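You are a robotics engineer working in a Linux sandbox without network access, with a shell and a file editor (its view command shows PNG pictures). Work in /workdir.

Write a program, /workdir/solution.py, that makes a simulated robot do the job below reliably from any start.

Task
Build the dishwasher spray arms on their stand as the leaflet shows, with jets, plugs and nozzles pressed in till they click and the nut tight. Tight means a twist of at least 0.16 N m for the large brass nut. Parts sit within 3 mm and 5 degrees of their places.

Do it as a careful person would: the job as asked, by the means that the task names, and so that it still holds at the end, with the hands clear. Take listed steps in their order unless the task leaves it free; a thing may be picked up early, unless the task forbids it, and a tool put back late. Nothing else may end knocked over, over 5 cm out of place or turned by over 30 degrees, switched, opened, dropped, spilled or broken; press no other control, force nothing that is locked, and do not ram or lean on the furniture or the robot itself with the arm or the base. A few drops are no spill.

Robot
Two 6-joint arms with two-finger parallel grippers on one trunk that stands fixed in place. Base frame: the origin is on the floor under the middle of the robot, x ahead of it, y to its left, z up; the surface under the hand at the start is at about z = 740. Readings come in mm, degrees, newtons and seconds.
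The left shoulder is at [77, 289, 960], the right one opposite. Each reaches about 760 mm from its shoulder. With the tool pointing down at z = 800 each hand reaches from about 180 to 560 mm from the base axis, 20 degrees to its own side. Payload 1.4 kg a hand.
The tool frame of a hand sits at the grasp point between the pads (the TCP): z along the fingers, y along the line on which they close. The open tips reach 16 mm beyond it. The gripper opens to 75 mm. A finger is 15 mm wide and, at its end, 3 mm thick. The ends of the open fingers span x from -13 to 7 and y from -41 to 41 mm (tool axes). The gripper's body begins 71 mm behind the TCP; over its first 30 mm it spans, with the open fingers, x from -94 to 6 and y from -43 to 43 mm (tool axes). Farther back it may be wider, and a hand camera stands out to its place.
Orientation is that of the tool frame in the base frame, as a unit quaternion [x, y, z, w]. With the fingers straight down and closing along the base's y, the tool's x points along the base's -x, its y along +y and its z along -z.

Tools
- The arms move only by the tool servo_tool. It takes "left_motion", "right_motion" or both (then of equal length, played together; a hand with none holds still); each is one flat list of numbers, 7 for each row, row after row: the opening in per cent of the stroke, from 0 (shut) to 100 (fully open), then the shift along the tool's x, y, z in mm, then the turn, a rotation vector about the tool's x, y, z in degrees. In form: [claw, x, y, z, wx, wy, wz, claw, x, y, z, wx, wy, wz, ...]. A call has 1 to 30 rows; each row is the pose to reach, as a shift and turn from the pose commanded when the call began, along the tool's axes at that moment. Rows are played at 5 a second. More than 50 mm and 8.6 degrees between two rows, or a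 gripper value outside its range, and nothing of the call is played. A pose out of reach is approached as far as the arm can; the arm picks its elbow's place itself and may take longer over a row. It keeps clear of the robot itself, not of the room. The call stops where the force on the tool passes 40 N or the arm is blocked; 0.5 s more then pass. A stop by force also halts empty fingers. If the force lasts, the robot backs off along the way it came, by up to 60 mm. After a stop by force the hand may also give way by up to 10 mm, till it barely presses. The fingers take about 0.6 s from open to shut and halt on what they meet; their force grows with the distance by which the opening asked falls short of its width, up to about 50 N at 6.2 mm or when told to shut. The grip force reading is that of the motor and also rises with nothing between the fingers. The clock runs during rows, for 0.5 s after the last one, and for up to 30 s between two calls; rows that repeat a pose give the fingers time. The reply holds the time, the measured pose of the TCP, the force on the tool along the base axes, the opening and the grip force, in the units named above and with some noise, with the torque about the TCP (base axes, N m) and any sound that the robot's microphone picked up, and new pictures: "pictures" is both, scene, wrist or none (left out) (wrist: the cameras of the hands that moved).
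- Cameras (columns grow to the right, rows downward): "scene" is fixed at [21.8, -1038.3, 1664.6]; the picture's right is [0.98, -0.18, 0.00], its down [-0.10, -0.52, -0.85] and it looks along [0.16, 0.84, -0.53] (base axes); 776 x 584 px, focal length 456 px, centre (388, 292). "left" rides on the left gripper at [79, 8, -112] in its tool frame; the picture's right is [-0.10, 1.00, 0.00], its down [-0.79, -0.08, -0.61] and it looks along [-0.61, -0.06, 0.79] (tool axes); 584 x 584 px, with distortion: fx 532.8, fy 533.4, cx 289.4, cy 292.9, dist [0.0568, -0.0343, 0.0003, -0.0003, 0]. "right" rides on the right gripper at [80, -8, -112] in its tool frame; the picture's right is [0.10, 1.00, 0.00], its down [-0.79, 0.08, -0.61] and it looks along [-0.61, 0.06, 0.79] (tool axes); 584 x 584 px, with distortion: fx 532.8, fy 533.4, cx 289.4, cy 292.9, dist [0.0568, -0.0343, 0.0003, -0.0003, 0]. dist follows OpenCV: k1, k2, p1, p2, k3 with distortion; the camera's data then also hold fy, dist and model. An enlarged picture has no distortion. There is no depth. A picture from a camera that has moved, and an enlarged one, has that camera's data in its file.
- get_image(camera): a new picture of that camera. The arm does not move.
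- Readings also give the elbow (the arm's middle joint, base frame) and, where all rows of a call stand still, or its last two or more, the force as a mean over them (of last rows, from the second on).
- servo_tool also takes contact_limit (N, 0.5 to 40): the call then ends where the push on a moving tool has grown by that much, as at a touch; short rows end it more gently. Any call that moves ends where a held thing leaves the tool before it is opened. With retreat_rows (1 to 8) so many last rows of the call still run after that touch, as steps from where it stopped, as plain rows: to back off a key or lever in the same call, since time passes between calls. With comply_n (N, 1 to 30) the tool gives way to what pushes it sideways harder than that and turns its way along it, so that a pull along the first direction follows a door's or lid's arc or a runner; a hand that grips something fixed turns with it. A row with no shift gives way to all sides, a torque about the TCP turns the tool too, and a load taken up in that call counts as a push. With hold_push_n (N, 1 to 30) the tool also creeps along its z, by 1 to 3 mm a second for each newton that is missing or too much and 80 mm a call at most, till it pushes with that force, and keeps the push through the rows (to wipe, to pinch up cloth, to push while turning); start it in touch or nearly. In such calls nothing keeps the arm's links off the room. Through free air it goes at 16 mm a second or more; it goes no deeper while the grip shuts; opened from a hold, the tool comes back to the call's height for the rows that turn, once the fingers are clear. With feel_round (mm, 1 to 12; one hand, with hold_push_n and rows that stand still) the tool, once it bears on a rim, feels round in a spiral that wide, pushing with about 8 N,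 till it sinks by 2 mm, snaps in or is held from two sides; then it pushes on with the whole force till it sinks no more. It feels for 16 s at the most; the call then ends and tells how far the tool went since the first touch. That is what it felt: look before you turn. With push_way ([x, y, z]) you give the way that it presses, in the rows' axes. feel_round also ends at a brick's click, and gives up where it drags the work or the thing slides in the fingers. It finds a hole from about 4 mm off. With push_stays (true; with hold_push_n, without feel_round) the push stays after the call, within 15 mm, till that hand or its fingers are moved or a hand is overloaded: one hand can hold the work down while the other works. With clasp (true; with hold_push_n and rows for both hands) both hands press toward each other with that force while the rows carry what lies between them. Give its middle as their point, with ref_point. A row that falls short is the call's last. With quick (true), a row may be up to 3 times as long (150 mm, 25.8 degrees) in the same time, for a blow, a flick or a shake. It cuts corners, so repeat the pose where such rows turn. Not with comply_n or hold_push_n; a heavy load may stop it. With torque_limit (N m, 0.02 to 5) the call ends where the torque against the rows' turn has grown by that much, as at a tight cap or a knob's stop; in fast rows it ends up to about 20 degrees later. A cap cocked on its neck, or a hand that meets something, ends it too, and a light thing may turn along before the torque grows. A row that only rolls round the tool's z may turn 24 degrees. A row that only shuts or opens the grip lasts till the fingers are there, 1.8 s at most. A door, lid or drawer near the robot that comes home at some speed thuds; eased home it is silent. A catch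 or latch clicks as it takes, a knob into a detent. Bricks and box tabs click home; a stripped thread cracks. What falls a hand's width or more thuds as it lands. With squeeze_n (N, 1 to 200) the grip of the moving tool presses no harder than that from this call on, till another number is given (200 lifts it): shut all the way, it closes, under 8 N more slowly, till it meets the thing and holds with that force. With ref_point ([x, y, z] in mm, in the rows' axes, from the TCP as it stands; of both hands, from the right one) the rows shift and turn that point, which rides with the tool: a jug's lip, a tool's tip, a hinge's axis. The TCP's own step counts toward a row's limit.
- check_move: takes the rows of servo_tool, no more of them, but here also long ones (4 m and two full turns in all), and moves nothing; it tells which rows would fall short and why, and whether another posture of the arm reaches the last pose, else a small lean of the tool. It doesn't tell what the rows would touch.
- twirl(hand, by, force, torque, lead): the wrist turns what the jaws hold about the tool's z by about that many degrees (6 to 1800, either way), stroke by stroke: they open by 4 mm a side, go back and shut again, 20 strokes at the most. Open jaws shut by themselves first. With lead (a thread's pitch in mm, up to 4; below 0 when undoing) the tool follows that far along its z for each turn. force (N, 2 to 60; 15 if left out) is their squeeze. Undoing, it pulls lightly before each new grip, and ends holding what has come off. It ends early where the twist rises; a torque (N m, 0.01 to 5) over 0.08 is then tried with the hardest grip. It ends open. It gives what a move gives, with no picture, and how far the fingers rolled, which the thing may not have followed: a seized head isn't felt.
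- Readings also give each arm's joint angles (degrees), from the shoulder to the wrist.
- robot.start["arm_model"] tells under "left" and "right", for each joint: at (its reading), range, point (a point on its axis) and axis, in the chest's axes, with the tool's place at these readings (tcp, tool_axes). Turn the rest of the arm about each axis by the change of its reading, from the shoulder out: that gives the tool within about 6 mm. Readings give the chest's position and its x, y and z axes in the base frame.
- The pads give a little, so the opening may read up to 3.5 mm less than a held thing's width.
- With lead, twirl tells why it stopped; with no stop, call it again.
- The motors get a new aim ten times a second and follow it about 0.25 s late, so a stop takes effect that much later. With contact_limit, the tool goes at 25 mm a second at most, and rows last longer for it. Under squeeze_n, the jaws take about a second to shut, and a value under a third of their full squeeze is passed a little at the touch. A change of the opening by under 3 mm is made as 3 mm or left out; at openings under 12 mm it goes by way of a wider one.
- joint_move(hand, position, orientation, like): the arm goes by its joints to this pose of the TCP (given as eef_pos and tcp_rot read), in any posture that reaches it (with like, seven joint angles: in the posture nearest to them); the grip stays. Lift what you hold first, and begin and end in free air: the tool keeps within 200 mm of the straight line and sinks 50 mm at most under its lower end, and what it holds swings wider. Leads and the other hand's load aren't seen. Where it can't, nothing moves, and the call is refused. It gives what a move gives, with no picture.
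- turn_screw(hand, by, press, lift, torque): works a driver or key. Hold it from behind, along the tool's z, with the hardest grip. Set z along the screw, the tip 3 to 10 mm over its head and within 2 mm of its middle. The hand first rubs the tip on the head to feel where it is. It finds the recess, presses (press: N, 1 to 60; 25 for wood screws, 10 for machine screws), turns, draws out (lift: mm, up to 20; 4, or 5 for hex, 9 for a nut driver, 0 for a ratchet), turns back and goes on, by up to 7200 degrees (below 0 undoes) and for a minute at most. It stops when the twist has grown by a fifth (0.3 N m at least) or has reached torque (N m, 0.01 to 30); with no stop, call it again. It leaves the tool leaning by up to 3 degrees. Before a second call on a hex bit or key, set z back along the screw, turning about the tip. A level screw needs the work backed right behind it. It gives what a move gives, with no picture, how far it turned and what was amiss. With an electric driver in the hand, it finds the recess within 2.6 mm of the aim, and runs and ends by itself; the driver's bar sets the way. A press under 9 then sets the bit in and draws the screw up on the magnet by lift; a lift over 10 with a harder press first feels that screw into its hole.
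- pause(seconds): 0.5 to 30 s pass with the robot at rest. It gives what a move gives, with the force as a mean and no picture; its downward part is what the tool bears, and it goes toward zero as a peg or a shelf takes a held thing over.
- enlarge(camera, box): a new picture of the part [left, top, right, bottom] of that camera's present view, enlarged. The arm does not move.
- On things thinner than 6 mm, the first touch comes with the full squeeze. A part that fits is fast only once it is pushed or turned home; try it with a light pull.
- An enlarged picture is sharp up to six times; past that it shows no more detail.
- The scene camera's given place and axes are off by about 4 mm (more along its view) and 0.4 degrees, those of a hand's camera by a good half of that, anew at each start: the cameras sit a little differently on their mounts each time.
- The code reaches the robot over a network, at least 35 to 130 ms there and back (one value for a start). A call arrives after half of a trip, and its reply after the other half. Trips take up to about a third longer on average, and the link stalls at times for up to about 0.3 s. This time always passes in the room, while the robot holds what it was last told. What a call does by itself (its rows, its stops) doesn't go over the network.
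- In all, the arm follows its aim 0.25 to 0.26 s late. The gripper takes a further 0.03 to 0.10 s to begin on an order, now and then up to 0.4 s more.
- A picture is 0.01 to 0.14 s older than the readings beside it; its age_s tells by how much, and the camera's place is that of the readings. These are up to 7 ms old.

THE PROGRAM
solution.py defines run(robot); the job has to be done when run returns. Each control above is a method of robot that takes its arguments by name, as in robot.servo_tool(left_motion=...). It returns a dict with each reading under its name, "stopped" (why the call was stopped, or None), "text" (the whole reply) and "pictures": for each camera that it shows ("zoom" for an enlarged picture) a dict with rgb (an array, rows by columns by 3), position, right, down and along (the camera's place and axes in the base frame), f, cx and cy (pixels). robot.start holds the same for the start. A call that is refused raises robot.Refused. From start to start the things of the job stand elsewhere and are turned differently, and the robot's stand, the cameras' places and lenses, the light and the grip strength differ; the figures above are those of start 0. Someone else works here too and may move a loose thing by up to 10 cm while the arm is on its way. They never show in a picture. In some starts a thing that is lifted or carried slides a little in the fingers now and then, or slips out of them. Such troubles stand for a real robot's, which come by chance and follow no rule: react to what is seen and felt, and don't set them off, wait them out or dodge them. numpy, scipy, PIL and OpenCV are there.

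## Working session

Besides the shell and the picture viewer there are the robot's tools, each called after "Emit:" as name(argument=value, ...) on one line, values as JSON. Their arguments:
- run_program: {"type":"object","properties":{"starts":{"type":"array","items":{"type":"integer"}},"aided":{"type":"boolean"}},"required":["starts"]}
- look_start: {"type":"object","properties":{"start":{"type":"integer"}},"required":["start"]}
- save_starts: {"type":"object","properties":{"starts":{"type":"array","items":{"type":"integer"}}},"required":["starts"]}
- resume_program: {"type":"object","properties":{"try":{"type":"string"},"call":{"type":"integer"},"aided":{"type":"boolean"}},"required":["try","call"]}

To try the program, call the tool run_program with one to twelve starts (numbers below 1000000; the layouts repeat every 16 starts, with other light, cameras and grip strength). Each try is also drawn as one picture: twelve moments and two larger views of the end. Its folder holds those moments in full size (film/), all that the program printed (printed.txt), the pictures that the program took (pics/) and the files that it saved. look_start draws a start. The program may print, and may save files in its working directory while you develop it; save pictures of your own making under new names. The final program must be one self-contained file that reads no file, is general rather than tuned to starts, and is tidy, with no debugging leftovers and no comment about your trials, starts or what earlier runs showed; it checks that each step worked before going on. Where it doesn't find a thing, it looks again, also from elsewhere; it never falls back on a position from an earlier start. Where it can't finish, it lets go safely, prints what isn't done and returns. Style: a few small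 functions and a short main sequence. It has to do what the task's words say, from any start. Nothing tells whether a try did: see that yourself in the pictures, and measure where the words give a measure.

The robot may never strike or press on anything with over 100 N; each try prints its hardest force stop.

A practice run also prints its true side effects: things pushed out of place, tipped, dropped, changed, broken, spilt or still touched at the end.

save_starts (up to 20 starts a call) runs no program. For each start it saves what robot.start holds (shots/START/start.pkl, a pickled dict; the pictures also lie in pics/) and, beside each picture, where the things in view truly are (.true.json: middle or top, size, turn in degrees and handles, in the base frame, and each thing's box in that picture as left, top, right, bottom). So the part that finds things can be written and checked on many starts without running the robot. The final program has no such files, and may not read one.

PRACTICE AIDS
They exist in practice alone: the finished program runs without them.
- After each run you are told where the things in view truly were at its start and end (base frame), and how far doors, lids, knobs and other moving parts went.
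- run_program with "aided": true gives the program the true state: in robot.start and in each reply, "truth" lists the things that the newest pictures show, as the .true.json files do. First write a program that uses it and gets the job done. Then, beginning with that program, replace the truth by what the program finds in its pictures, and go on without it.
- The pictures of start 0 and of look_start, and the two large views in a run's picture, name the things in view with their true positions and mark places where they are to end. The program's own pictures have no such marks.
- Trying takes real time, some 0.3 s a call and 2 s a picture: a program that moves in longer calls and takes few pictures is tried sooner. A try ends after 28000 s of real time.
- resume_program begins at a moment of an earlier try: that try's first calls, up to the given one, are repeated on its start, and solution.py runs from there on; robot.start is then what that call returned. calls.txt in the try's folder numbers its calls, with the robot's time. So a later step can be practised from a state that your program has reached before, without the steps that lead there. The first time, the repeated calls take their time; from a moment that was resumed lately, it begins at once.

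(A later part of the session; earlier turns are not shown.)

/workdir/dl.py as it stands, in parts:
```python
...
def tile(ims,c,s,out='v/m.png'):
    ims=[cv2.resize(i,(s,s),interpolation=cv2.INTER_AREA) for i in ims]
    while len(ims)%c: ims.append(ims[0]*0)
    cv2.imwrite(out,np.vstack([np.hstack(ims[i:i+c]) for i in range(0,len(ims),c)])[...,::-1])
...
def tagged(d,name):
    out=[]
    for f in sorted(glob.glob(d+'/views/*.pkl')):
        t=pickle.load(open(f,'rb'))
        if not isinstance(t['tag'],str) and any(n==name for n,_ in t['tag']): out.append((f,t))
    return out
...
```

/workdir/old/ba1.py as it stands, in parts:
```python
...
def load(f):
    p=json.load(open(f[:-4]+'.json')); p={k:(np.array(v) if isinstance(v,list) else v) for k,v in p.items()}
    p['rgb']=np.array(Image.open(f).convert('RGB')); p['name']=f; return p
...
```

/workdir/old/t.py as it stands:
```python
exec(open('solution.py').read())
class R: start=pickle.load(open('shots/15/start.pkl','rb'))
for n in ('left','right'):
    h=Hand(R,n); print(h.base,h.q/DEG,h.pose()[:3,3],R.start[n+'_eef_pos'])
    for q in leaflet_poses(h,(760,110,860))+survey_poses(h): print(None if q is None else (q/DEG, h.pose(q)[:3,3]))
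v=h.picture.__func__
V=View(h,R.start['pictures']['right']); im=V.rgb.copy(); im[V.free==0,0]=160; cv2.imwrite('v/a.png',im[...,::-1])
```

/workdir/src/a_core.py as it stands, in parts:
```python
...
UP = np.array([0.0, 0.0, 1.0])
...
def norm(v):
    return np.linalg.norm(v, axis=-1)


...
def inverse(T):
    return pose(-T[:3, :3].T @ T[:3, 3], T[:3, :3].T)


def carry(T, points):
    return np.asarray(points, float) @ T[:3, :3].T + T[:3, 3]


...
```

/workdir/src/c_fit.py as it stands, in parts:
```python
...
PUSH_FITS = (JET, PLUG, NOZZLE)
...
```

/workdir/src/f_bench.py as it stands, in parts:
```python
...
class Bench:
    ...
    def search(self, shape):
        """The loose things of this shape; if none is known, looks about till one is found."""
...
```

```bash
cd /workdir; cat src/e_find.py src/f_bench.py
```

```text
# ---------------------------------------------------------------- finding things

def patches(mask):
    """The middle (pixels), the area and the longer side of each connected patch of a mask."""
    _, _, stats, middles = cv2.connectedComponentsWithStats(np.uint8(mask))
    return middles[1:], stats[1:, 4], stats[1:, 2:4].max(1, initial=0)


def holes_seen(view):
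    grey = view.smooth.mean(2)
    middles, areas, sides = patches((grey < 0.62 * cv2.morphologyEx(grey, cv2.MORPH_CLOSE, np.ones((27, 27)))) * view.free)
    return middles[(areas > 12) & (sides < 26) & (areas > 0.3 * sides ** 2)]


def circles_seen(view, radii, height, least):
    """The places on a level plane around which edges run at all of these radii, with their clearness."""
    steps = np.arange(-260.0, 260)
    spots = np.dstack([*np.meshgrid(steps, steps), np.zeros((520, 520))]) + view.on_plane(view.centre - (0, 60), height)
    pixels = view.pixels(spots)
    image, free = sample(view.smooth, pixels), cv2.erode(sample(view.free, pixels, cv2.INTER_NEAREST), np.ones((7, 7)))
    slope = cv2.Sobel(image, -1, 1, 0) + 1j * cv2.Sobel(image, -1, 0, 1)
    edges = np.sum(slope ** 2, 2) / (np.sum(abs(slope) ** 2, 2) + 500) * free
    answers = []
    for radius in radii:
        offsets = np.arange(-int(radius) - 3, int(radius) + 4)
        offsets = offsets + 1j * offsets[:, None]
        band = np.exp(-(abs(offsets) - radius) ** 2)
        kernel = band / band.sum() * np.exp(2j * np.angle(offsets))
        answers.append(sum(cv2.filter2D(np.float32(part(edges)), -1, np.float32(part(kernel))) for part in (np.real, np.imag)))
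    clearness = np.min(answers, axis=0)
    peaks = (clearness > least) & (clearness == cv2.dilate(clearness, np.ones((25, 25))))
    return list(zip(clearness[peaks], spots[peaks]))


def matches(clouds, pattern, yaws):
    """Level poses at which a pattern of points best covers some clouds of points on the table."""
    corner, score = np.array([-80, -900]), 0
    for cloud in clouds:
        counts = np.histogram2d(*((cloud[:, :2] - corner) / 2.5).T, (450, 720), ((-0.5, 449.5), (-0.5, 719.5)))[0]
        score += cv2.dilate(np.float32(counts > 0), np.ones((3, 3)))
    score, found = cv2.GaussianBlur(np.sqrt(score), (0, 0), 1), []
    for yaw in yaws:
        total = sum(score[i:i + 290, j:j + 560] for i, j in np.rint(carry(turn(2, yaw), pattern)[:, :2] / 2.5 + 80).astype(int))
        cell = np.unravel_index(total.argmax(), total.shape)
        found.append((-total.max(), pose(flat(corner + 2.5 * np.add(cell, 80))) @ turn(2, yaw)))
    found.sort(key=cheapest)
    best = []
    for total, T in found:
        if total < 0.75 * found[0][0] and all(norm((T - S)[:3, 3]) > 15 or T[:3, 0] @ S[:3, 0] < 0.9 for S in best):
            best.append(T)
    return best[:4]


def guesses(views, shape, height, unclaimed):
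    """Level poses that a large thing may have, and the points of it that a picture should show."""
    if shape is STAND:
        found = [found for view in views for found in circles_seen(view, [76.5], height + 13, 0.12)]
        found = [spot for _, spot in sorted(found, key=cheapest, reverse=True) if unclaimed(spot[None])]
        return [pose(flat(spot)) for spot in found[:4]], circle(70, 14)
    pattern = np.array([loop.mean(0) for loop, _, kind in shape.rims if kind == "hole" and norm(loop[0] - loop.mean(0)) < 8])
    clouds = [view.on_plane(holes_seen(view), height + pattern[0, 2]) for view in views]
    if shape.colour:
        green = [view.on_plane(np.argwhere(colour_mask(view, shape.colour))[::7, ::-1], height + 4) for view in views]
        green = np.vstack(green + [np.zeros((1, 3))])
        clouds = [cloud[norm(cloud[:, None] - green[::len(green) // 3000 + 1]).min(1) < 12] for cloud in clouds]
    yaws = np.arange(0, 180 if shape.is_arm else 360, 1.5) * DEG
    return matches([cloud[unclaimed(cloud)] for cloud in clouds], pattern, yaws), pattern


def find_fixture(views, shape, height, unclaimed):
    """The pose of a large thing whose origin lies about at this height, and how well it fits."""
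    poses, pattern = guesses(views, shape, height, unclaimed)
    fits = []
    for T in poses:
        T = pose(UP * height) @ T
        best = sorted(views, key=lambda view: -view.shows(carry(T, pattern)).sum() * view.scale(T[:3, 3]))[:3]
        best = [view for view in best if view.shows(carry(T, pattern)).mean() > 0.3]
        for roll in (0, 28, -28) if shape is RINSE_ARM else (0,):
            start = T @ pose((0, roll / 14, -abs(roll) / 6)) @ turn(0, roll * DEG)
            prior = near(start, (8, 8, 1.5 if shape.is_arm else 0.1), (12, 1, 3) if shape is RINSE_ARM else (0.1, 0.1, 3), T[:3, :3])
            fits.append(fit(best, shape, start, prior, (5, 2.5, 1.5)) if best else (T, 0))
    return max(fits, key=best_fit, default=(None, 0))


def parts_seen(view):
    """The places of what looks like a small part in a picture, each with the shapes that it may have."""
    found = [([RING], spot - UP * 5) for _, spot in circles_seen(view, [18, 8.5], TABLE + 14, 0.33)
             if np.percentile(sample(view.smooth, view.pixels(spot + circle(13, 0))).min(1), 12) > 105]
    for colour, most, shapes in (("red", 1000, [PLUG]), ("blue", 600, [JET]), ("warm", 1700, [NOZZLE, SPACER, NUT])):
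        mask = cv2.morphologyEx(np.uint8(colour_mask(view, colour)), cv2.MORPH_CLOSE, np.ones((5, 5)))
        for middle, area, side in zip(*patches(mask)):
            spot = view.on_plane(middle, TABLE + 13)
            if 80 < area / view.scale(spot) ** 2 < most and side / view.scale(spot) < 62:
                found.append((shapes, spot))
    return [(shapes, spot) for shapes, spot in found[::-1]
            if 200 < spot[0] < 760 and abs(spot[1]) < 640 and view.shows(spot + circle(13, 0)).mean() > 0.85]


# ---------------------------------------------------------------- looking about

LARGE = {STAND: 0, RINSE_ARM: 22, WASH_ARM: 25, JET_BOARD: 0, NOZZLE_BOARD: 0}      # heights over the table
LOOKOUTS = [np.array([x, y * side, TABLE]) for side in (-1, 1)
            for x, y in ((560, 70), (340, 70), (340, 270), (380, 450), (560, 440), (580, 270))]


class Bench:
    """The two hands and what is known of the things on the table."""

    def __init__(self, robot):
        self.hands = [Hand(robot, name) for name in ("left", "right")]
        self.table = slab("table", pose((600, 0, TABLE)), 900, 900, -40, 0)
        self.leaflet = self.stand = None
        self.things = [self.table]
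        self.built = []             # the things that are on the spindle
        self.last_seen = {}         # for each shape, where one went missing

    def loose(self, *shapes):
        return [thing for thing in self.things if thing.shape in shapes and thing not in self.built]

    def arms(self):
        return self.built[1:4:2]

    def forget(self, thing):
        self.things.remove(thing)
        self.last_seen[thing.shape] = flat(thing.place) + UP * TABLE

    def floor(self, points):
        """The height of what a small part would lie on at these points."""
        under = [self.table] + self.loose(STAND, JET_BOARD, NOZZLE_BOARD, REST)
        return np.max([thing.top_at(points) for thing in under], axis=0)

    def room(self, hand, *skip, gap=None):
        return Room([thing for thing in self.things if thing not in skip], hand, gap, hand.load)

    def park(self, hand):
        q = np.array([45 * hand.side, -14, 32, 62, 0, 0]) * DEG
        if abs(q - hand.q).max() > 5 * DEG:
            hand.follow(self.room(hand).route(hand.q, q))

    def travel(self, hand, q, gap=None):
        """Moves one hand to a posture, with the other one out of its way; sets its opening where there is room."""
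        if q is None:
            raise Trouble(f"the {hand.name} arm cannot reach that far")
        self.park(self.hands[hand.side > 0])
        if gap not in (None, hand.gap):
            for _ in range(3):
                if min(self.room(hand, gap=passing).clearance(hand.q) for passing in np.linspace(hand.gap, gap, 4)) < 6:
                    hand.withdraw()
            hand.gap = gap
        hand.follow(self.room(hand).route(hand.q, q))

    def sight(self, point, distance, aside):
        """A picture from above a point, with the hand turned by about `aside` from straight ahead."""
        ways = []
        for hand in self.hands:
            spot, gap = carry(hand.mount @ turn(0, 0.27 if hand.load else 0.2), UP * distance), hand.gap if hand.load else STROKE
            bias = 2 * (hand.side * point[1] < 0) + (0 if not hand.load else 20 if hand.load.shape.is_arm else -2.5)
            for azimuth, lean in itertools.product(np.arange(-90, 91, 22.5) * DEG, np.arange(-35, 46, 10) * DEG):
                q = hand.solve(placed(leaning(bearing(point - hand.base) + azimuth, lean), spot, point), 4 * DEG)
                if q is not None:
                    ways.append((bias + hand.strain(q) + lean + 0.4 * abs(azimuth - aside * hand.side), hand, q, gap))
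        for _, hand, q, gap in sorted(ways, key=cheapest):
            if self.room(hand, gap=gap).clearance(q) > 15:
                self.travel(hand, q, gap)
                return hand.picture()
        raise Trouble("no place was found to look from")

    def unclaimed(self, points):
        """Which of these points lie neither behind the leaflet nor on the stand or a spray arm."""
        local = carry(inverse(self.leaflet.T), points)
        free = (local[:, 2] < -10) | (abs(local[:, 1]) > 260)
        for thing in self.loose(WASH_ARM, RINSE_ARM):
            free &= thing.top_at(points) == 0
        return free

    def hide_known(self, view, margin):
        for thing in self.loose(*PARTS, WASH_ARM, RINSE_ARM) + self.built:
            if view.scale(thing.place) < 40:
                view.hide(thing.shape, thing.T, margin)

    def scan(self, point, aside):
        """Looks down on a point from high up, and notes the small parts that are not yet known."""
        view = self.sight(point, 370, aside)
        keep(view, 'sweep')  #D
        for shapes, spot in parts_seen(view):
            self.hide_known(view, 3)
            if view.shows(spot[None])[0] and self.unclaimed(spot[None])[0]:
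                self.identify(view.hand, shapes, spot)
        view.unmask()
        return view

    def identify(self, hand, shapes, spot):
        """Takes a close look at a spot, and notes the parts of these shapes that lie there."""
        view = hand.close_up(spot + circle(37, 0))
        for _ in range(1 if RING in shapes else 3):
            self.hide_known(view, 1.2)
            T, score, shape = max(((*recognise(view, shape, spot), shape) for shape in shapes), key=best_fit)
            if score: note('identify', shape.name, T[:3, 3], T[:3, 2], score); show(view, (shape, T), text='%s %.2f' % (shape.name[-6:], score))  #D
            if score < (0.42 if shape.colour else 0.34):
                return
            part = Thing(shape, T @ turn(0, np.pi) if shape in (RING, SPACER) and T[2, 2] < 0 else T)
            part.view = view
            self.things.append(part)

    def anchor(self):
        """Puts the parts that were just seen where their pictures show them on the table or a board."""
        for part in self.loose(*PARTS):
            view, part.view = part.view, None
            if view is None:
                continue
            ray, floor = part.place - view.eye, self.floor(part.place[None])[0]
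            drop = floor - carry(part.T, part.shape.cloud)[:, 2].min()
            if abs(drop) > 19:
                self.things.remove(part)
            part.T = pose(ray / ray[2] * drop * (abs(drop) < 5)) @ part.T
            for board in self.loose(JET_BOARD, NOZZLE_BOARD):
                T, score = fit([view], board.shape, board.T, near(board.T, (0.5, 0.5, 0.01), (0.003,) * 3), (3.5, 2, 1))
                if score > 0.3:
                    part.T = board.T @ inverse(T) @ part.T
                    note('anchor', part.shape.name, part.place, drop, (board.T - T)[:3, 3], score)  #D

    def locate(self, shape, views):
        """Notes a large thing if these pictures show it."""
        T, score = find_fixture(views, shape, TABLE + LARGE[shape], self.unclaimed)
        note('locate', shape.name, None if T is None else T[:3, 3], score)  #D
        if score > 0.25:
            self.things.append(Thing(shape, T))

    def survey(self):
        """Finds the things of the job."""
        self.things.append(unknown := slab("not yet seen", self.table.T, 900, 900, 0, 155))
        views = []
        for aside in (1.3, -1.3, 0):
            views += [self.scan(point, aside) for point in LOOKOUTS]
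            for shape in LARGE:
                if not self.loose(shape):
                    self.locate(shape, views)
            if all(self.loose(shape) for shape in LARGE):
                break
        self.things.remove(unknown)
        for shape in (STAND, WASH_ARM, RINSE_ARM):
            if not self.loose(shape):
                raise Trouble(f"the {shape.name} was not found")
        self.stand, steel, green = (self.loose(shape)[0] for shape in (STAND, WASH_ARM, RINSE_ARM))
        self.things.append(Thing(REST, steel.T @ pose((0, 30 * np.sign(carry(inverse(steel.T), green.place)[1]), -25))))
        self.anchor()

    def search(self, shape):
        """The loose things of this shape; if none is known, looks about till one is found."""
        places, views = [(point, aside) for aside in (-1.3, 0, 1.3) for point in LOOKOUTS], []
        if shape in self.last_seen:
            lost = self.last_seen[shape]
            places[:12] = sorted(places[:12], key=lambda place: norm(place[0] - lost))
            places[:0] = [(lost, 1.0), (lost, -1.0)]
        elif shape.colour in ("blue", "red"):
            places[:12] = places[11::-1]
        for point, aside in places:
            if self.loose(shape):
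                break
            try:
                views.append(self.scan(point, aside))
            except Trouble:
                continue
            if shape in LARGE:
                self.locate(shape, views[-3:])
            self.anchor()
        if not self.loose(shape):
            raise Trouble(f"no {shape.name} was found")
        return self.loose(shape)


def leaflet_postures(hand, target):
    """Postures, high over the table, that show the leaflet with every joint at many angles."""
    postures = []
    for x, y, z, roll in ((300, 60, 1120, 0), (330, 260, 1100, 75), (420, 160, 1030, -40), (330, -20, 1020, -80),
                          (430, 10, 1120, 45), (360, 330, 1000, 0), (260, 160, 1060, 100), (400, 230, 1150, -90)):
        eye = np.array([x, y * hand.side, z])
        level = frame(eye, target - eye, np.cross(UP, target - eye))
        rolled = (hand.solve(level @ turn(2, roll * hand.side * share * DEG) @ turn(0, -0.17) @ inverse(hand.mount), 2 * DEG)
                  for share in (1, 0.8, 0.6, 0.3))
        postures += [q for q in rolled if q is not None and hand.pose(q)[2, 3] > 915][:1]
    return sorted(postures, key=lambda q: q[5])


def find_leaflet(bench):
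    """Looks at the leaflet from many sides, which also calibrates the arms and their cameras."""
    views = []
    for y in (110, -120, 300):
        for hand in bench.hands:
            bench.park(bench.hands[hand.side > 0])
            for q in leaflet_postures(hand, np.array([760, y, 860])):
                hand.follow(hand.sweep(q))
                views.append(hand.picture())
        if found := calibrate(bench.hands, views):
            (_, normal), spots = found
            bench.leaflet = slab("leaflet", frame(np.median(spots, 0), normal, UP), 190, 260, -3, 20)
            bench.things.append(bench.leaflet)
            return
    raise Trouble("the leaflet was not found")
```

```bash
cd /workdir; cat src/g_plan.py src/h_handle.py; cat st.sh; cat vs.py; cat dl.py; cat rp.py
```

```text
# ---------------------------------------------------------------- choosing how to hold things

PINCH = np.array([2.0, 0.0, 11.5])      # where the fingertips hold small things
Goal = collections.namedtuple("Goal", "place leans azimuths heights")
Grasp = collections.namedtuple("Grasp", "cost hand held gap")


def holding(shape, lean):
    """A thing's pose in the tool's frame, when the fingers lean like this against its axis."""
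    if shape in PUSH_FITS and abs(lean) < 65 * DEG:
        return inverse(placed(leaning(0, lean), np.array([-1.2, 0, 14.3]), UP * -1))
    depth = PINCH if shape.top < 7.9 else np.array([0, 0, 6])
    return inverse(placed(leaning(0, lean), depth, UP * max(shape.top - 6, 0) / 2 * (abs(lean) < 40 * DEG)))


def squared(shape, held):
    """A pose in the tool's frame as the jaws leave it: in the middle, and square to the pads."""
    if abs(held[1, 2]) > 0.7:
        way = np.array([0, np.sign(held[1, 2]), 0])
        return frame(held[:3, 3] * (1, 0, 1) - way * (shape.top + shape.bottom) / 2, way, held[:3, 0])
    return frame(held[:3, 3] * (1, 0, 1), held[:3, 2] * (1, 0, 1), held[:3, 0])


def width_held(shape, held):
    return shape.top - shape.bottom if abs(held[1, 2]) > 0.7 else shape.width


def tool_poses(thing, lean, wide):
    """The tool poses that take a thing with this lean against its axis, or end to end if lean is None."""
    shape, T = thing.shape, thing.T
    if wide and abs(T[2, 2]) < 0.2:
        skewed = [Thing(shape, pose(thing.place) @ turn(2, skew * DEG) @ pose(axes=T[:3, :3])) for skew in (0, -20, 20)]
        return [tool for other in skewed for tool in tool_poses(other, lean, False)]
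    if lean is None:
        middle = carry(T, UP * (shape.top + shape.bottom) / 2)
        return [placed(leaning(bearing(T[:3, 2]) + side * np.pi / 2, lean * DEG), PINCH, middle)
                for side in (-1, 1) for lean in (0, 20, 38) if abs(T[2, 2]) < 0.2]
    if shape.is_arm:
        roll = np.arcsin(T[2, 1])
        turns = [turn(0, -roll * share) @ turn(2, spin) for spin in (0, np.pi) for share in ((0, 0.4) if abs(roll) > 0.15 else (1,))]
    elif abs(T[2, 2]) > 0.9:
        turns = [turn(2, spin * DEG) for spin in range(0, 360, 15)]
    else:
        turns = [turn(2, bearing(T[2, :3]) + spin * DEG) for spin in (0, 180, 14, -14, 166, 194)]
    poses = [T @ spin @ inverse(holding(shape, lean)) for spin in turns]
    return [tool for tool in poses if tool[2, 2] < -0.55]


class Planner:
    """Weighs the ways to take one thing and to bring it to its goal."""

    def __init__(self, bench, shape, goal):
        self.bench, self.shape, self.goal = bench, shape, goal
        self.onward = {(hand, lean): cost for hand in bench.hands for lean, extra in goal.leans.items()
                       if (cost := extra + self.setting(hand, holding(shape, lean * DEG))[0]) < np.inf}

    def setting(self, hand, held):
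        """The best tool pose that holds the thing upright at the goal, after its cost."""
        room = Room(self.bench.things, hand, self.shape.width + (4 if self.shape in PUSH_FITS else 10))
        if self.shape.is_arm:
            room.balls = np.vstack([room.balls, [ball for ball in held_balls(Thing(self.shape, held)) if norm(ball[:3]) > 50]])
        tools = [upright(held, self.goal.place, azimuth) for azimuth in self.goal.azimuths]
        return min(((room.cost(tool, self.goal.heights), tool) for tool in tools), key=cheapest)

    def grasps(self, thing, options, least=0.0):
        """For each (hand, lean) that can take the thing as it lies, the best grasp."""
        found, rooms = {}, {}
        for hand, lean in options:
            final = lean is not None and self.shape in PUSH_FITS and abs(lean) < 65
            for tool, (spare, extra) in itertools.product(tool_poses(thing, lean and lean * DEG, least < 0), ((11, 0), (5, 0.5))):
                gap = width_held(self.shape, inverse(tool) @ thing.T) + spare
                if hand.solve(tool, 3 * DEG) is None:
                    continue
                if (hand, gap) not in rooms:
                    rooms[hand, gap] = Room([other for other in self.bench.things if other is not self.subject], hand, gap)
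                for rise in (0,) if final else (0, 1.5, 3):
                    cost = rooms[hand, gap].cost(up(tool, rise), least=least) + extra + 0.2 * rise + 2 * tool[2, 1] ** 2
                    if cost < found.get((hand, lean), (np.inf,))[0]:
                        found[hand, lean] = Grasp(cost, hand, inverse(up(tool, rise)) @ thing.T, gap)
                    if cost < 2:
                        break
        return found

    def direct(self, thing, subject=None):
        """The best grasp that takes the thing straight to the goal; its cost is that of the whole way."""
        self.subject = subject or thing
        ways = [grasp._replace(cost=grasp.cost + self.onward[option]) for option, grasp in self.grasps(thing, self.onward).items()]
        return min(ways, key=cheapest, default=Grasp(np.inf, None, None, 0))

    def detour(self, thing, grasps=None):
        """The best way to lay the thing down elsewhere first: (cost, grasp, the tool's pose there)."""
        self.subject = thing
        options = list(itertools.product(self.bench.hands, [*range(-135, 136, 15), None]))
        grasps = grasps or (self.grasps(thing, options) or self.grasps(thing, options, -2.5)).values()
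        others = [other for other in self.bench.things if other is not thing]
        spots, known, ways = clear_spots(self.bench, others), {}, [(np.inf, None, None)]
        for grasp in sorted(grasps, key=cheapest):
            room, held = Room(others, grasp.hand, grasp.gap), squared(self.shape, grasp.held)
            tried = [way for way in ways[1:] if way[1].hand is grasp.hand]
            if len({id(way[1]) for way in tried}) >= 3 or grasp.cost > min(ways, key=cheapest)[0]:
                continue
            for (index, spot), azimuth in itertools.product(enumerate(spots), range(0, 360, 20)):
                tool, resting = laid_down(self.shape, held, spot, azimuth * DEG)
                cost = np.inf if tool is None else grasp.cost + room.cost(tool)
                if cost < np.inf:
                    key = index, round(bearing(resting[:3, 2]) / (10 * DEG)) * (resting[2, 2] < 0.5), round(resting[2, 2])
                    if key not in known:
                        known[key] = min(self.direct(Thing(self.shape, resting), thing).cost, 9 + abs(spot[1]) / 200)
                    ways.append((cost + known[key], grasp, tool))
        return min(ways, key=cheapest)


def upright(held, place, azimuth):
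    """The tool pose that holds a thing upright at a place, with the fingers in the plane of this azimuth."""
    return pose(place) @ turn(2, azimuth - bearing(inverse(held)[:3, 1]) + np.pi / 2) @ inverse(held)


def laid_down(shape, held, spot, azimuth):
    """The tool pose that lays a held part down on a spot, and the pose that the part comes to rest in."""
    slope = np.arctan2(*(leaning(0, 0) @ held)[[0, 2], 2])
    if abs(held[1, 2]) > 0.7:
        leans = [10 * DEG]
    elif shape in PUSH_FITS:
        leans = [slope - np.sign(slope) * tilt * DEG for tilt in (90, 105)]
    else:
        leans = [slope] + [half_turn(slope)] * (shape is not NUT) + [slope - np.sign(slope) * np.pi / 2] * int(held[2, 2] > 0)
    lean = next((lean for lean in leans if -33 * DEG < lean < 47 * DEG), min(leans, key=abs))
    if abs(lean) > 50 * DEG:
        return None, None
    axes = leaning(azimuth, lean)
    part = pose(spot, (axes @ held)[:3, :3])
    axis = part[:3, 2]
    resting = pose(spot) if abs(axis[2]) > 0.9 else frame(spot, flat(axis), UP)
    part, resting = (up(T, spot[2] - carry(T, shape.cloud)[:, 2].min()) for T in (part, resting))
    return up(part, 1.2) @ inverse(held), resting


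def clear_spots(bench, things):
    """Some level places, well inside the table and apart from each other, where a part can be laid down."""
    corners = np.vstack([carry(thing.T, thing.shape.bodies[0]) for thing in bench.loose(STAND, JET_BOARD, NOZZLE_BOARD, REST)])
    hull = cv2.convexHull(np.float32(corners[:, :2]))
    grid = np.array([(x, y, 0.0) for x in range(240, 700, 12) for y in range(-520, 560, 12)
                     if cv2.pointPolygonTest(hull, (x, y), True) > 24])
    grid[:, 2] = bench.floor(grid)
    room = np.zeros(len(grid))
    for radius in (20, 27, 35, 45):
        level = np.all([abs(bench.floor(grid + step) - grid[:, 2]) < 1 for step in circle(radius, 0, count=20)], axis=0)
        room += level * (room == (radius > 20) * room.max())
    for thing in things:
        if thing.shape in PARTS or thing.shape.is_arm or thing.shape is STAND:
            near = [norm((grid - point)[:, :2]) for point in carry(thing.T, thing.shape.cloud[::4])]
            line = carry(thing.T, np.outer(np.linspace(-1, 1, 21), (thing.shape.radius, 0, 0)))
            room[np.min(near + [norm((grid - point)[:, :2]) - 12 for point in line], axis=0) < 30] = 0
    spots = []
    for index in np.argsort(abs(grid[:, 1]) / 300 - room):
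        if room[index] and all(norm(grid[index] - spot) > 75 for spot in spots):
            spots.append(grid[index])
    return spots[:14]


# ---------------------------------------------------------------- taking things and laying them down

def refit(bench, hand, thing):
    """Measures a loose thing from close by, and forgets it if it is no longer there."""
    shape = thing.shape
    view = hand.close_up(carry(thing.T, block(1, 1, -1, 1) * min(shape.radius * 1.1 + 12, 60)))
    T, score = seek(view, shape, thing.T, 9, near(thing.T, (3, 3, 2), (3, 3, 3)))
    if score < 0.5 and shape.is_arm:     # one end may have come off its rest
        starts = [thing.T @ turn(1, pitch * DEG) for pitch in (-3, 0, 3)]
        T, score = max((fit([view], shape, S, near(S, (4, 4, 3), (5, 5, 5)), (6, 4, 3, 2, 1, 0.6, 0.4)) for S in starts), key=best_fit)
    elif score < 0.5:
        again, sure = recognise(view, shape, thing.place)
        if sure > max(score, 0.42) and between(again[:3, 2], thing.T[:3, 2]) < 15 * DEG and norm(again[:3, 3] - thing.place) < 9:
            T, score = frame(again[:3, 3], again[:3, 2], thing.T[:3, 0]), sure
    note('refit', shape.name, T[:3, 3], T[:3, 3] - thing.place, rotvec(T @ inverse(thing.T)) / DEG, score); show(view, (shape, T), text='refit %.2f' % score)  #D
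    if score < 0.4:
        bench.forget(thing)
        raise Trouble(f"the {shape.name} is not where it was")
    thing.T = T


def refit_load(hand, view=None):
    """Measures how the held thing sits in the fingers, and gives the picture with the thing masked."""
    load = hand.load
    if abs(hand.opening + 1.5 - width_held(load.shape, load.T)) > 4.5:
        raise Trouble(f"the {load.shape.name} is not held properly")
    view = view or hand.close_up(carry(hand.pose() @ load.T, block(1, 1, -1, 1) * min(load.shape.radius * 1.2 + 8, 45)))
    view.free[:] = 1
    start, fits = view.tool @ load.T, []
    for x, z, tilt in ((0, 0, 0), (0, 3, 0), (3, 0, 0), (-3, 0, 0), (0, 0, 15), (0, 0, -15), (0, 6, 0)):
        T = view.tool @ pose(load.place + (x, 0, z)) @ turn(1, tilt * DEG) @ pose(axes=load.T[:3, :3])
        fits.append(fit([view], load.shape, T, near(T, (2, 0.8, 2), (1, 4, 1), view.tool[:3, :3]), (2.5, 1.5, 1, 0.6, 0.4, 0.3)))
        if fits[-1][1] > 0.55:
            break
    T, score = max(fits, key=best_fit)
    note('load', load.shape.name, carry(inverse(view.tool), T[:3, 3]), carry(inverse(view.tool), T[:3, 3]) - load.place, rotvec(inverse(view.tool) @ T @ inverse(load.T)) / DEG, score, len(fits), hand.opening); view.load = (load.shape, T)  #D
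    if score < 0.3:
        show(view, view.load, text='bad load %.2f' % score)  #D
        raise Trouble(f"the {load.shape.name} is not held properly")
    load.T = inverse(view.tool) @ T
    view.unmask(0.6)
    return view


def pick(bench, thing, grasp):
    hand = grasp.hand
    bench.travel(hand, hand.solve(up(thing.T @ inverse(grasp.held), 45)), grasp.gap)
    refit(bench, hand, thing)
    tool = thing.T @ inverse(grasp.held)
    hand.glide(up(tool, 16))
    hand.settle(up(tool, 16), PINCH, 1.4, UP, 3, tries=4)
    hand.glide(up(tool, 1.5), pace=6)
    left = hand.settle(tool, PINCH, 1.0, tool[:3, 1], 2, tries=4)
    hand.grip(0, 200)
    note('gripped', hand.name, left, hand.opening, (hand.pose() - tool)[:3, 3])  #D
    bench.forget(thing)
    hand.load, hand.taken = Thing(thing.shape, squared(thing.shape, inverse(hand.pose()) @ thing.T)), tool
    if abs(hand.opening + 1.5 - width_held(thing.shape, grasp.held)) > 4:
        hand.load = None
        hand.grip(grasp.gap)
    hand.slide(UP * 40)
    if not hand.load:
        raise Trouble(f"the fingers missed the {thing.shape.name}")
    v = refit_load(hand)
    show(v, v.load, text='load')  #D


def release(hand, spare=10):
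    """Opens the fingers and draws them back. Gives the thing as it was let go."""
    thing = hand.load
    gap, thing.T, hand.load = width_held(thing.shape, thing.T) + spare, hand.pose() @ thing.T, None
    hand.grip(gap)
    hand.withdraw()
    return thing


def set_down(bench, hand, tool, spare=10):
    bench.travel(hand, hand.solve(up(tool, 40)))
    hand.glide(up(tool, 1), pace=7)
    hand.settle(tool, PINCH, 2.0, tries=2)
    return release(hand, spare)


def lay_down(bench, grasp, tool):
    """Lays the held part down where the planned grasp would have put it, and finds it again."""
    hand, shape = grasp.hand, grasp.hand.load.shape
    planned = tool @ squared(shape, grasp.held)
    lowest = carry(planned, shape.cloud)[:, 2].min()
    tool = up(tool, max(lowest - carry(tool @ hand.load.T, shape.cloud)[:, 2].min(), -1))
    spot = bench.last_seen[shape] = set_down(bench, hand, tool, grasp.gap - width_held(shape, grasp.held)).place
    bench.identify(hand, [shape], spot)
    bench.anchor()


def fetch(bench, shape, goal):
    """Gets a thing into a hand so that it can be brought to the goal. Gives the hand and its pose there."""
    for _ in range(6):
        hand = next((hand for hand in bench.hands if hand.load), None)
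        things = [] if hand else bench.search(shape)
        planner = Planner(bench, shape, goal)
        if not planner.onward:
            raise Trouble(f"the place of the {shape.name} is out of reach")
        if hand:
            cost, tool = planner.setting(hand, hand.load.T)
            lean = np.arctan2(*-hand.load.T[[0, 2], 2]) / DEG
            note('setting', hand.name, cost, lean)  #D
            if cost < np.inf and min(goal.leans) - 14 < lean < max(goal.leans) + 14:
                return hand, tool
            _, grasp, tool = planner.detour(hand.load, [Grasp(0, hand, hand.load.T, width_held(shape, hand.load.T) + 8)])
        else:
            grasp, thing = min(((planner.direct(thing), thing) for thing in things), key=lambda way: way[0].cost)
            tool, best = None, grasp.cost - 1.5
            note('direct', shape.name, thing.place, grasp.cost, grasp.hand and grasp.hand.name)  #D
            for other in sorted(things, key=lambda thing: norm(thing.place - goal.place)) * (shape in PARTS):
                if best > 3.5 + 6 * (tool is not None) and (way := planner.detour(other))[0] < best:
                    (best, grasp, tool), thing = way, other
                    note('detour', thing.place, best, grasp.cost, grasp.hand.name, tool[:3, 3])  #D
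            if grasp.hand is None:
                raise Trouble(f"no way was found to take the {shape.name}")
            pick(bench, thing, grasp)
        if tool is not None:
            lay_down(bench, grasp, tool)
        elif hand:
            raise Trouble(f"no place was found for the {shape.name}")
    raise Trouble(f"the {shape.name} could not be turned the right way")
date; for d in runs/$1*; do echo -n "${d#runs/}: "; grep -h "=====\|TROUBLE\|GIVEN\|FAILED\|DONE\|STOP\|out of reach\|thud" $d/notes.txt | sed -E 's/^\[([0-9]+) [0-9]+s\] ===== ([0-9]+).*/#\2@\1/; s/^\[([0-9]+) [0-9]+s\]/@\1/; s/TROUBLE the /!/; s/STOP stopped in row [0-9]+ \((.).*: (the )?/STOP \1 /; s/TEXT (.).*out of reach.*/REACH \1/' | cut -c1-52 | tr '\n' ' '; tail -1 $d/notes.txt | cut -c1-14; done
import sys,glob,pickle,cv2,numpy as np
# vs.py RUN from_call to_call cols size : annotated views by call number
d=sorted(glob.glob('/workdir/runs/%s*'%sys.argv[1]))[0]; a,b,c,s=map(int,sys.argv[2:6])
fs=[f for f in sorted(glob.glob(d+'/views/*.jpg')) if a<=pickle.load(open(f[:-4]+'.pkl','rb'))['call']<=b]
if len(sys.argv)>6: fs=[fs[int(i)] for i in sys.argv[6:]]
ims=[cv2.resize(cv2.imread(f),(s,s),interpolation=cv2.INTER_AREA) for f in fs]
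while len(ims)%c: ims.append(ims[0]*0)
cv2.imwrite('/workdir/v/m.png',np.vstack([np.hstack(ims[i:i+c]) for i in range(0,len(ims),c)]))
import sys,glob
for _f in [x[13:-3] for x in sorted(glob.glob('/workdir/src/?_*.py'))]:
    try: exec(compile(open('/workdir/src/%s.py'%_f).read(),'/workdir/src/%s.py'%_f,'exec'))
    except FileNotFoundError: pass
class FakeRobot: pass
def fakehands(n=0):
    r=FakeRobot(); r.start=pickle.load(open('/workdir/shots/%d/start.pkl'%(n%16),'rb'))
    return {k:Hand(r,k) for k in('left','right')}
def loadrun(d):
    H=fakehands(int(d.split('start')[1].strip('/')))
    V=[loadview(f) for f in sorted(glob.glob(d+'/views/*.png'))]
    for v in V: v.hand=H[v.name]
    try:
        for h,(o,m) in zip(H.values(),pickle.load(open(d+'/cal.pkl','rb'))): h.offsets,h.mount=o,m
    except FileNotFoundError: pass
    return H,V
def tile(ims,c,s,out='v/m.png'):
    ims=[cv2.resize(i,(s,s),interpolation=cv2.INTER_AREA) for i in ims]
    while len(ims)%c: ims.append(ims[0]*0)
    cv2.imwrite(out,np.vstack([np.hstack(ims[i:i+c]) for i in range(0,len(ims),c)])[...,::-1])
def gn(f,v,it=8,sc=2):
    for i in range(it):
        r=f(v); J=np.array([(f(v+1e-4*e)-r)/1e-4 for e in np.eye(len(v))]).T
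        w=1/np.sqrt(1+(r/(sc if i>2 else 30))**2)
        v=v-np.linalg.lstsq(J*w[:,None],r*w,rcond=None)[0]
    return v
def grav(h,q):
    C=links(h.base,q); pts=[(C[2][:3,3]*.5+C[1][:3,3]*.5,1.2,2),(C[2][:3,3]*.5+C[3][:3,3]*.5,1.0,3),(C[4][:3,3],.45,4),((C[6]@[-44,0,-130,1])[:3],.4,5),((C[6]@[-30,0,-90,1])[:3],.7,6)]
    return np.array([sum(np.cross((p-C[j][:3,3])/1000,[0,0,-9.81*m])@C[j][:3,JOINT_AXES[j]] for p,m,n in pts if j<n) for j in range(6)])
SH={'jet':JET,'plug':PLUG,'nozzle':NOZZLE,'spacer':SPACER,'ring':RING,'nut':NUT}
def shapeof(t):
    if 'board' in t['name']: return None
    for k in SH:
        if t['name'].endswith(k): return SH[k]
def loadcal(d):
    H,V=loadrun(d); hs,reads,pl,spots=pickle.load(open(d+'/cal2.pkl','rb'))
    for h,(o,m,b) in zip(H.values(),hs): h.offsets,h.mount,h.base=o,m,b
    for v,r in zip(V,reads): v.read=r; v.locate()
    return H,V,pickle.load(open(d+'/things.pkl','rb'))
def tagof(v): return v.tag if isinstance(v.tag,str) else v.tag['name']
def grid(im,xs,ys,step=10):
    im=im.copy()
    for i,x in enumerate(xs):
        if abs(x%step)<1e-6: cv2.line(im,(i,0),(i,8),(255,0,0),1); cv2.putText(im,'%d'%x,(i-8,20),0,.35,(255,0,0),1)
    for i,y in enumerate(ys):
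        if abs(y%step)<1e-6: cv2.line(im,(0,i),(8,i),(255,0,0),1); cv2.putText(im,'%d'%y,(10,i+4),0,.35,(255,0,0),1)
    return im
def near0(T0,ps,rs):
    return lambda T: np.r_[(T[:3,3]-T0[:3,3])/ps, rotvec(T@inverse(T0))/(np.array(rs)*DEG)]
def views(run,*ns):
    d=sorted(glob.glob('/workdir/runs/%s*'%run))[0]
    return [loadview(d+'/views/%03d.png'%n) for n in ns]
def rectify(v,T,ext,res=30):
    "image on the plane through the thing's axis that faces the camera"
    z=T[:3,2]; s=unit(np.cross(z,T[:3,3]-v.eye)); xs=(np.arange(-ext*res,ext*res)/res).round(4)
    return grid(sample(v.rgb,v.pixels(T[:3,3]+xs[None,:,None]*s+xs[:,None,None]*z),cv2.INTER_CUBIC),xs,xs,2)
def calib(data, make, p0, rounds=4, tilt=3):
    "joint fit of shape parameters and poses; data = [(view, T)]"
    p=np.array(p0,float); Ts=[T for v,T in data]
    for r in range(rounds):
        sh=make(p); H=np.eye(len(p))*2.0; g=np.zeros(len(p)); sc=[]
        for i,(v,_) in enumerate(data):
            T,s=fit([v],sh,Ts[i],near(Ts[i],(3,3,3),(tilt,)*3),(2,1,.6,.4,.3) if r==0 else (.5,.3)); Ts[i]=T; sc.append(s)
            P,N,K=edge_points(v,sh,T); px=v.pixels(carry(T,P)); scale=v.scale(T[:3,3])
            shift,clear=find_edges(v,px,N,K,sh.colour,max(.3*scale,2),1); use=clear>.15
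            P,N,px,shift,w=P[use],N[use],px[use],shift[use],np.sqrt(clear[use]/(1+(shift[use]/.8)**2))
            def allp(s): return np.vstack(s.bodies+[x[0] for x in s.rims])
            A=allp(sh); idx=np.argmin(((P[:,None]-A[None])**2).sum(2),1)
            Jp=np.array([np.sum((v.pixels(carry(T,P+(allp(make(p+e*1e-2))-A)[idx]))-px)*N,1)/1e-2 for e in np.eye(len(p))]).T*w[:,None]
            Jt=np.array([np.sum((v.pixels(carry(T@twist(e*1e-4),P))-px)*N,1)/1e-4 for e in np.eye(6)]).T*w[:,None]
            Q=np.linalg.inv(Jt.T@Jt+np.diag([1e-4]*3+[(1/(tilt*DEG))**2]*3)); B=Jp.T@Jt
            H+=Jp.T@Jp-B@Q@B.T; g+=Jp.T@(shift*w)-B@Q@Jt.T@(shift*w)
        p=p+np.linalg.solve(H,g)
    print(p.round(3),'+-',np.sqrt(np.diag(np.linalg.inv(H))).round(3),np.round(sc,2)); return p,Ts
def loadsweep(s):
    d='/workdir/runs/034_start%d'%s
    r=FakeRobot(); b=restore(r,d+'/cp_swept.pkl'); V=[loadview(f) for f in sorted(glob.glob(d+'/views/*.png'))]
    for v in V: v.hand=b.hands[v.name=='right']
    return b,V,pickle.load(open(d+'/things.pkl','rb'))
SW=[17,18,19,20,21,22,23,24,26,27,28]
def tagged(d,name):
    out=[]
    for f in sorted(glob.glob(d+'/views/*.pkl')):
        t=pickle.load(open(f,'rb'))
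        if not isinstance(t['tag'],str) and any(n==name for n,_ in t['tag']): out.append((f,t))
    return out
Shape.is_arm=False; Shape.inserts=()
exec(open('/workdir/dl.py').read())
import json
TROUBLES=99
class Done(BaseException): pass
class FakeRobot:
    def __init__(s,d):
        s.L=pickle.load(open(d+'/log.pkl','rb')); fs=sorted(glob.glob(d+'/pics/*.png'),key=lambda f:int(os.path.basename(f).split('_')[0]))[3:]
        s.pic=dict(zip([i for i,x in enumerate(s.L) if x[0] in('get_image','enlarge')],fs)); s.stop=len(s.L)
    def call(s,n,k):
        if s.i>=s.stop: raise Done
        m,k0,o=s.L[s.i]
        if m!=n: print('DIVERGED at',s.i+1,m,n); raise Done
        o=dict(o)
        if s.i in s.pic:
            f=s.pic[s.i]; p=json.load(open(f[:-4]+'.json')); p['rgb']=cv2.imread(f)[...,::-1].copy(); o['pictures']={f[:-4].split('_')[-1]:p}
        s.i+=1; LOG.append((n,k,o)); return o
    def servo_tool(s,**k): return s.call('servo_tool',k)
    def get_image(s,**k): return s.call('get_image',k)
    def enlarge(s,**k): return s.call('enlarge',k)
def note(*a): print('[%d]'%R.i,*[np.round(x,2) if isinstance(x,(float,np.floating)) else x for x in a])
def show(*a,**k): pass
def keep(v,*a): return v
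def replay(run,step,stop=None,cp=None):
    global R,B
    d=glob.glob('/workdir/runs/%s*'%run)[0]; R=FakeRobot(d)
    f=[f for f in sorted(glob.glob(d+'/cp_*.pkl')) if int(f[-6:-4])<=step][-1]
    B,_=restore(R,f); R.i=_state['base']; R.stop=stop or R.stop
    try: persist(B,*STEPS[step][1:])
    except Done: pass
    return B
```

```bash
cd /workdir; ls runs | tail -22 | tr '\n' ' '; cat q2.py; cat t.py; python - <<'E'
import pickle
L=pickle.load(open('/workdir/runs/038_start48/log.pkl','rb'))
for i,(n,k,o) in enumerate(L):
    if n=='enlarge' and any('yellow' in t['name'] and t['centre'][2]>850 for t in o.get('truth',[])):
        print(i+1,[t for t in o['truth'] if 'yellow' in t['name'] or 'green' in t['name']]); break
E
```

```text
036_start43 036_start44 036_start45 036_start46 036_start47 037_start48 037_start49 037_start50 037_start51 037_start52 037_start53 037_start54 037_start55 038_start48 038_start49 038_start50 038_start51 038_start52 038_start53 038_start54 038_start55 039_start51 exec(open('dl.py').read())
def nosnap(run,most=6):
    d=glob.glob('runs/%s*'%run)[0]; fs=sorted(glob.glob(d+'/views/*.pkl')); out=[]
    for a,b in zip(fs,fs[1:]):
        ta,tb=pickle.load(open(a,'rb')),pickle.load(open(b,'rb'))
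        if tb['tag']==[] and not isinstance(ta['tag'],str) and len(ta['tag'])==2:
            (pn,P),(an,A)=ta['tag']; v=loadview(b[:-4]+'.png')
            part={s.name:s for s in PUSH_FITS}[pn]; arm={s.name:s for s in (WASH_ARM,RINSE_ARM)}[an]
            held=inverse(ta['tool'])@P
            free=v.free.copy(); v.free[:]=1
            T,s=fit([v],part,v.tool@held,near(v.tool@held,(2,.8,2),(1,4,1),v.tool[:3,:3]),(2.5,1.5,1,.6,.4,.3))
            v.free=free; v.hide(part,T,0.6)
            hole=min(arm.holes,key=lambda h:norm(carry(A,h[0])-P[:3,3]))[0]
            best=None
            for tilt in (3,6,9,12):
              for depth in (3,8):
                R=A@turn(1,np.sign(hole[0])*tilt*DEG)
                S=pose(carry(T,UP*(part.bottom+depth))-carry(R,hole))@R
                x=seek(v,arm,S,4,near(S,(3,3,4),(4,4,3),S[:3,:3]))
                if best is None or x[1]>best[1]: best=x
            S,sc=best; rel=inverse(S)@T
            print(run,tb['call'],pn[:4],hole[0],'tip',carry(rel,UP*part.bottom)-hole,'rel tilt',rel[:2,2]/DEG,'slip',(inverse(v.tool)@T-held)[:3,3],'bar',(inverse(A)@S)[:2,2]/DEG,round(s,2),round(sc,2))
            im=draw(v,part,T); draw(v,arm,S,im); cv2.putText(im,'%s c%d'%(run[-2:],tb['call']),(5,22),0,.8,(255,0,0),2); out.append(im)
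            if len(out)>=most: break
    return out
ims=[]
for r,m in [x.split(':') for x in sys.argv[1:]]: ims+=nosnap(r,int(m))
tile(ims,5,390)
exec(open('dl.py').read())
L=pickle.load(open(sorted(glob.glob('runs/%s*'%sys.argv[1]))[0]+'/log.pkl','rb'))
for i in range(int(sys.argv[2]),min(int(sys.argv[3]),len(L))):
    n,k,o=L[i]
    for h in('left','right'):
        if n=='servo_tool' and h+'_motion' in k: print(i+1,h[0],len(k[h+'_motion'])//7,o['time_s'],o[h+'_eef_pos'],o[h+'_wrist_force'],o[h+'_moment'],o[h+'_opening'],o.get('heard',''),o['stopped'] or '')
    if n!='servo_tool': print(i+1,n,[(t['name'][-9:],t['centre'],t['yaw']) for t in o.get('truth',[]) if re.search(sys.argv[4] if len(sys.argv)>4 else 'stand|wash arm',t['name'])])
374 [{'name': 'green rinse arm', 'centre': [532.0, -79.0, 850.0], 'size': [270.0, 32.0, 16.0], 'yaw': -150.0, 'tilt': 0, 'foot_top_z': [842.0, 858.0]}, {'name': 'yellow rinse nozzle', 'centre': [335.0, -339.0, 747.0], 'size': [14.0, 14.0, 20.0], 'yaw': 101.0, 'tilt': 90, 'foot_top_z': [740.0, 754.0]}, {'name': 'yellow rinse nozzle', 'centre': [428.0, -138.0, 879.0], 'size': [14.0, 14.0, 20.0], 'yaw': 123.0, 'tilt': 0, 'foot_top_z': [869.0, 889.0]}]
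```

```bash
cd /workdir; cat > q13.py <<'E'
exec(open('dl.py').read())
for d in sorted(glob.glob('runs/03[78]_*')):
    try: L=pickle.load(open(d+'/log.pkl','rb'))
    except: continue
    rows={}
    for f in sorted(glob.glob(d+'/views/*.pkl')):
        t=pickle.load(open(f,'rb'))
        if isinstance(t['tag'],str) or len(t['tag'])!=2: continue
        (pn,P),(an,A)=t['tag']
        if 'arm' not in an: continue
        tr_=L[t['call']-1][2].get('truth',[])
        ps=[x for x in tr_ if x['name'].endswith(pn.split()[-1]) and norm(np.array(x['centre'])-P[:3,3])<15]
        As=[x for x in tr_ if x['name']==an]
        if not ps or not As: continue
        sh={s.name:s for s in PUSH_FITS}[pn]
        pc=carry(P,UP*(sh.top+sh.bottom)/2); 
        rows.setdefault(pn,[]).append(np.r_[(pc-ps[0]['centre'])[2],(A[:3,3]-As[0]['centre'])[2],pc[2]-carry(A,(carry(inverse(A),pc)[0],0,0))[2]-(ps[0]['centre'][2]-As[0]['centre'][2]),As[0]['tilt'],As[0]['centre'][2]])
    for k,v in rows.items(): print(d[5:],k,len(v),np.mean(v,0),np.std(v,0))
E
timeout 300 python q13.py
```

```text
037_start49 blue jet 58 [ -0.66  -1.69   1.11   0.24 801.03] [0.56 1.48 1.59 0.57 0.18]
037_start49 red plug 15 [  0.79  -3.99   5.7    2.87 801.67] [0.48 1.96 2.63 1.67 0.47]
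037_start50 blue jet 10 [ -0.44  -1.68   0.98   0.   801.  ] [0.59 0.63 0.4  0.   0.  ]
037_start50 red plug 13 [ -0.57  -1.75   0.98   0.   801.  ] [0.57 0.5  0.41 0.   0.  ]
037_start52 red plug 13 [ -0.53  -2.     1.52   0.23 801.08] [0.64 1.32 1.69 0.58 0.27]
037_start55 blue jet 40 [ -3.78  -4.68   1.17   0.28 801.05] [1.21 1.34 0.79 0.71 0.22]
037_start55 red plug 126 [ -0.02  -0.92   0.78   0.   801.  ] [0.85 1.7  0.54 0.   0.  ]
038_start48 blue jet 20 [ -0.92  -2.13   0.98   0.   801.  ] [0.54 0.44 0.33 0.   0.  ]
038_start48 red plug 7 [ -0.28  -1.37   1.1    0.   801.  ] [0.55 0.33 0.26 0.   0.  ]
038_start48 yellow nozzle 52 [  0.62  -2.13   2.82   0.35 850.06] [0.8  2.36 2.1  0.85 0.23]
038_start49 blue jet 5 [  0.03  -0.93   1.13   0.   801.  ] [0.42 0.55 0.41 0.   0.  ]
038_start49 red plug 5 [  0.51  -2.86   3.79   1.6  801.4 ] [0.74 2.2  3.08 1.96 0.49]
038_start50 blue jet 7 [ -0.38  -2.     0.96   0.   801.  ] [0.63 0.94 0.26 0.   0.  ]
038_start50 red plug 22 [ -0.15  -1.08   0.76   0.   801.  ] [0.71 0.49 0.34 0.   0.  ]
038_start50 yellow nozzle 43 [  0.46  -2.67   3.26   0.14 850.02] [0.53 0.82 0.67 0.51 0.15]
038_start51 blue jet 81 [ -2.5   -0.69  -2.63   2.58 802.36] [0.96 3.39 3.1  2.31 2.05]
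038_start51 red plug 16 [ -2.79  -4.72   2.22   0.81 801.  ] [0.43 0.64 0.83 0.39 0.  ]
038_start52 blue jet 5 [  0.32  -1.13   1.14   0.   801.  ] [0.62 0.25 0.38 0.   0.  ]
038_start52 red plug 3 [ -0.89  -2.     1.21   0.   801.  ] [0.8  0.38 0.44 0.   0.  ]
038_start54 blue jet 5 [  1.45   0.14   1.33   0.   801.  ] [0.37 0.19 0.5  0.   0.  ]
038_start54 red plug 10 [  0.57  -0.91   1.46   0.   801.  ] [1.93 1.5  0.46 0.   0.  ]
038_start54 yellow nozzle 73 [ -0.25  -3.6    3.55   0.95 850.21] [0.58 2.38 2.39 1.61 0.4 ]
038_start55 blue jet 5 [ -5.16  -5.53   0.57   0.   801.  ] [0.29 0.1  0.22 0.   0.  ]
038_start55 red plug 9 [ -0.92  -2.08   1.13   0.   801.  ] [0.84 0.67 0.35 0.   0.  ]
```

```bash
cd /workdir; cat > q14.py <<'E'
exec(open('dl.py').read())
import collections
for d in ['runs/038_start48','runs/038_start50','runs/038_start54']:
    L=pickle.load(open(d+'/log.pkl','rb'))
    c=collections.Counter((t['name'][-6:],tuple(t['centre']),t['tilt']) for n,k,o in L for t in o.get('truth',[]) if t['centre'][2]>790 and t['centre'][2]<860 and re.search('jet|plug|nozzle',t['name']))
    print(d,[(k,v) for k,v in c.most_common(8)])
ims=[]
for d in ['runs/038_start48','runs/038_start50','runs/038_start54']:
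    T=[(f,t) for f,t in tagged(d,'green rinse arm') if len(t['tag'])==2 and 'nozzle' in t['tag'][0][0]]
    for f,t in [T[0],T[len(T)//2]]:
        ims.append(cv2.imread(f[:-4]+'.jpg')[...,::-1])
tile(ims,3,600)
E
timeout 300 python q14.py
```

```text
runs/038_start48 [(('sh jet', (638.0, -95.0, 809.0), 0), 142), (('sh jet', (637.0, -99.0, 809.0), 0), 84), (('d plug', (667.0, -104.0, 809.0), 0), 80), (('d plug', (399.0, -56.0, 810.0), 0), 77), (('d plug', (667.0, -99.0, 809.0), 0), 67), (('d plug', (399.0, -59.0, 810.0), 0), 48), (('sh jet', (638.0, -93.0, 809.0), 0), 42), (('d plug', (667.0, -97.0, 809.0), 0), 42)]
runs/038_start50 [(('sh jet', (611.0, -107.0, 809.0), 0), 237), (('d plug', (617.0, -136.0, 809.0), 0), 156), (('d plug', (563.0, 130.0, 810.0), 0), 131), (('d plug', (563.0, 130.0, 809.0), 0), 84), (('nozzle', (470.0, 0.0, 856.0), 2), 65), (('d plug', (617.0, -137.0, 809.0), 0), 51), (('d plug', (616.0, -137.0, 809.0), 0), 48), (('d plug', (564.0, 130.0, 809.0), 0), 41)]
runs/038_start54 [(('sh jet', (403.0, 212.0, 809.0), 0), 222), (('d plug', (359.0, 255.0, 809.0), 0), 125), (('d plug', (547.0, 59.0, 810.0), 0), 86), (('d plug', (553.0, 65.0, 809.0), 0), 81), (('sh jet', (404.0, 213.0, 809.0), 0), 74), (('sh jet', (406.0, 215.0, 809.0), 0), 52), (('d plug', (553.0, 65.0, 810.0), 0), 52), (('d plug', (358.0, 255.0, 809.0), 0), 47)]
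```

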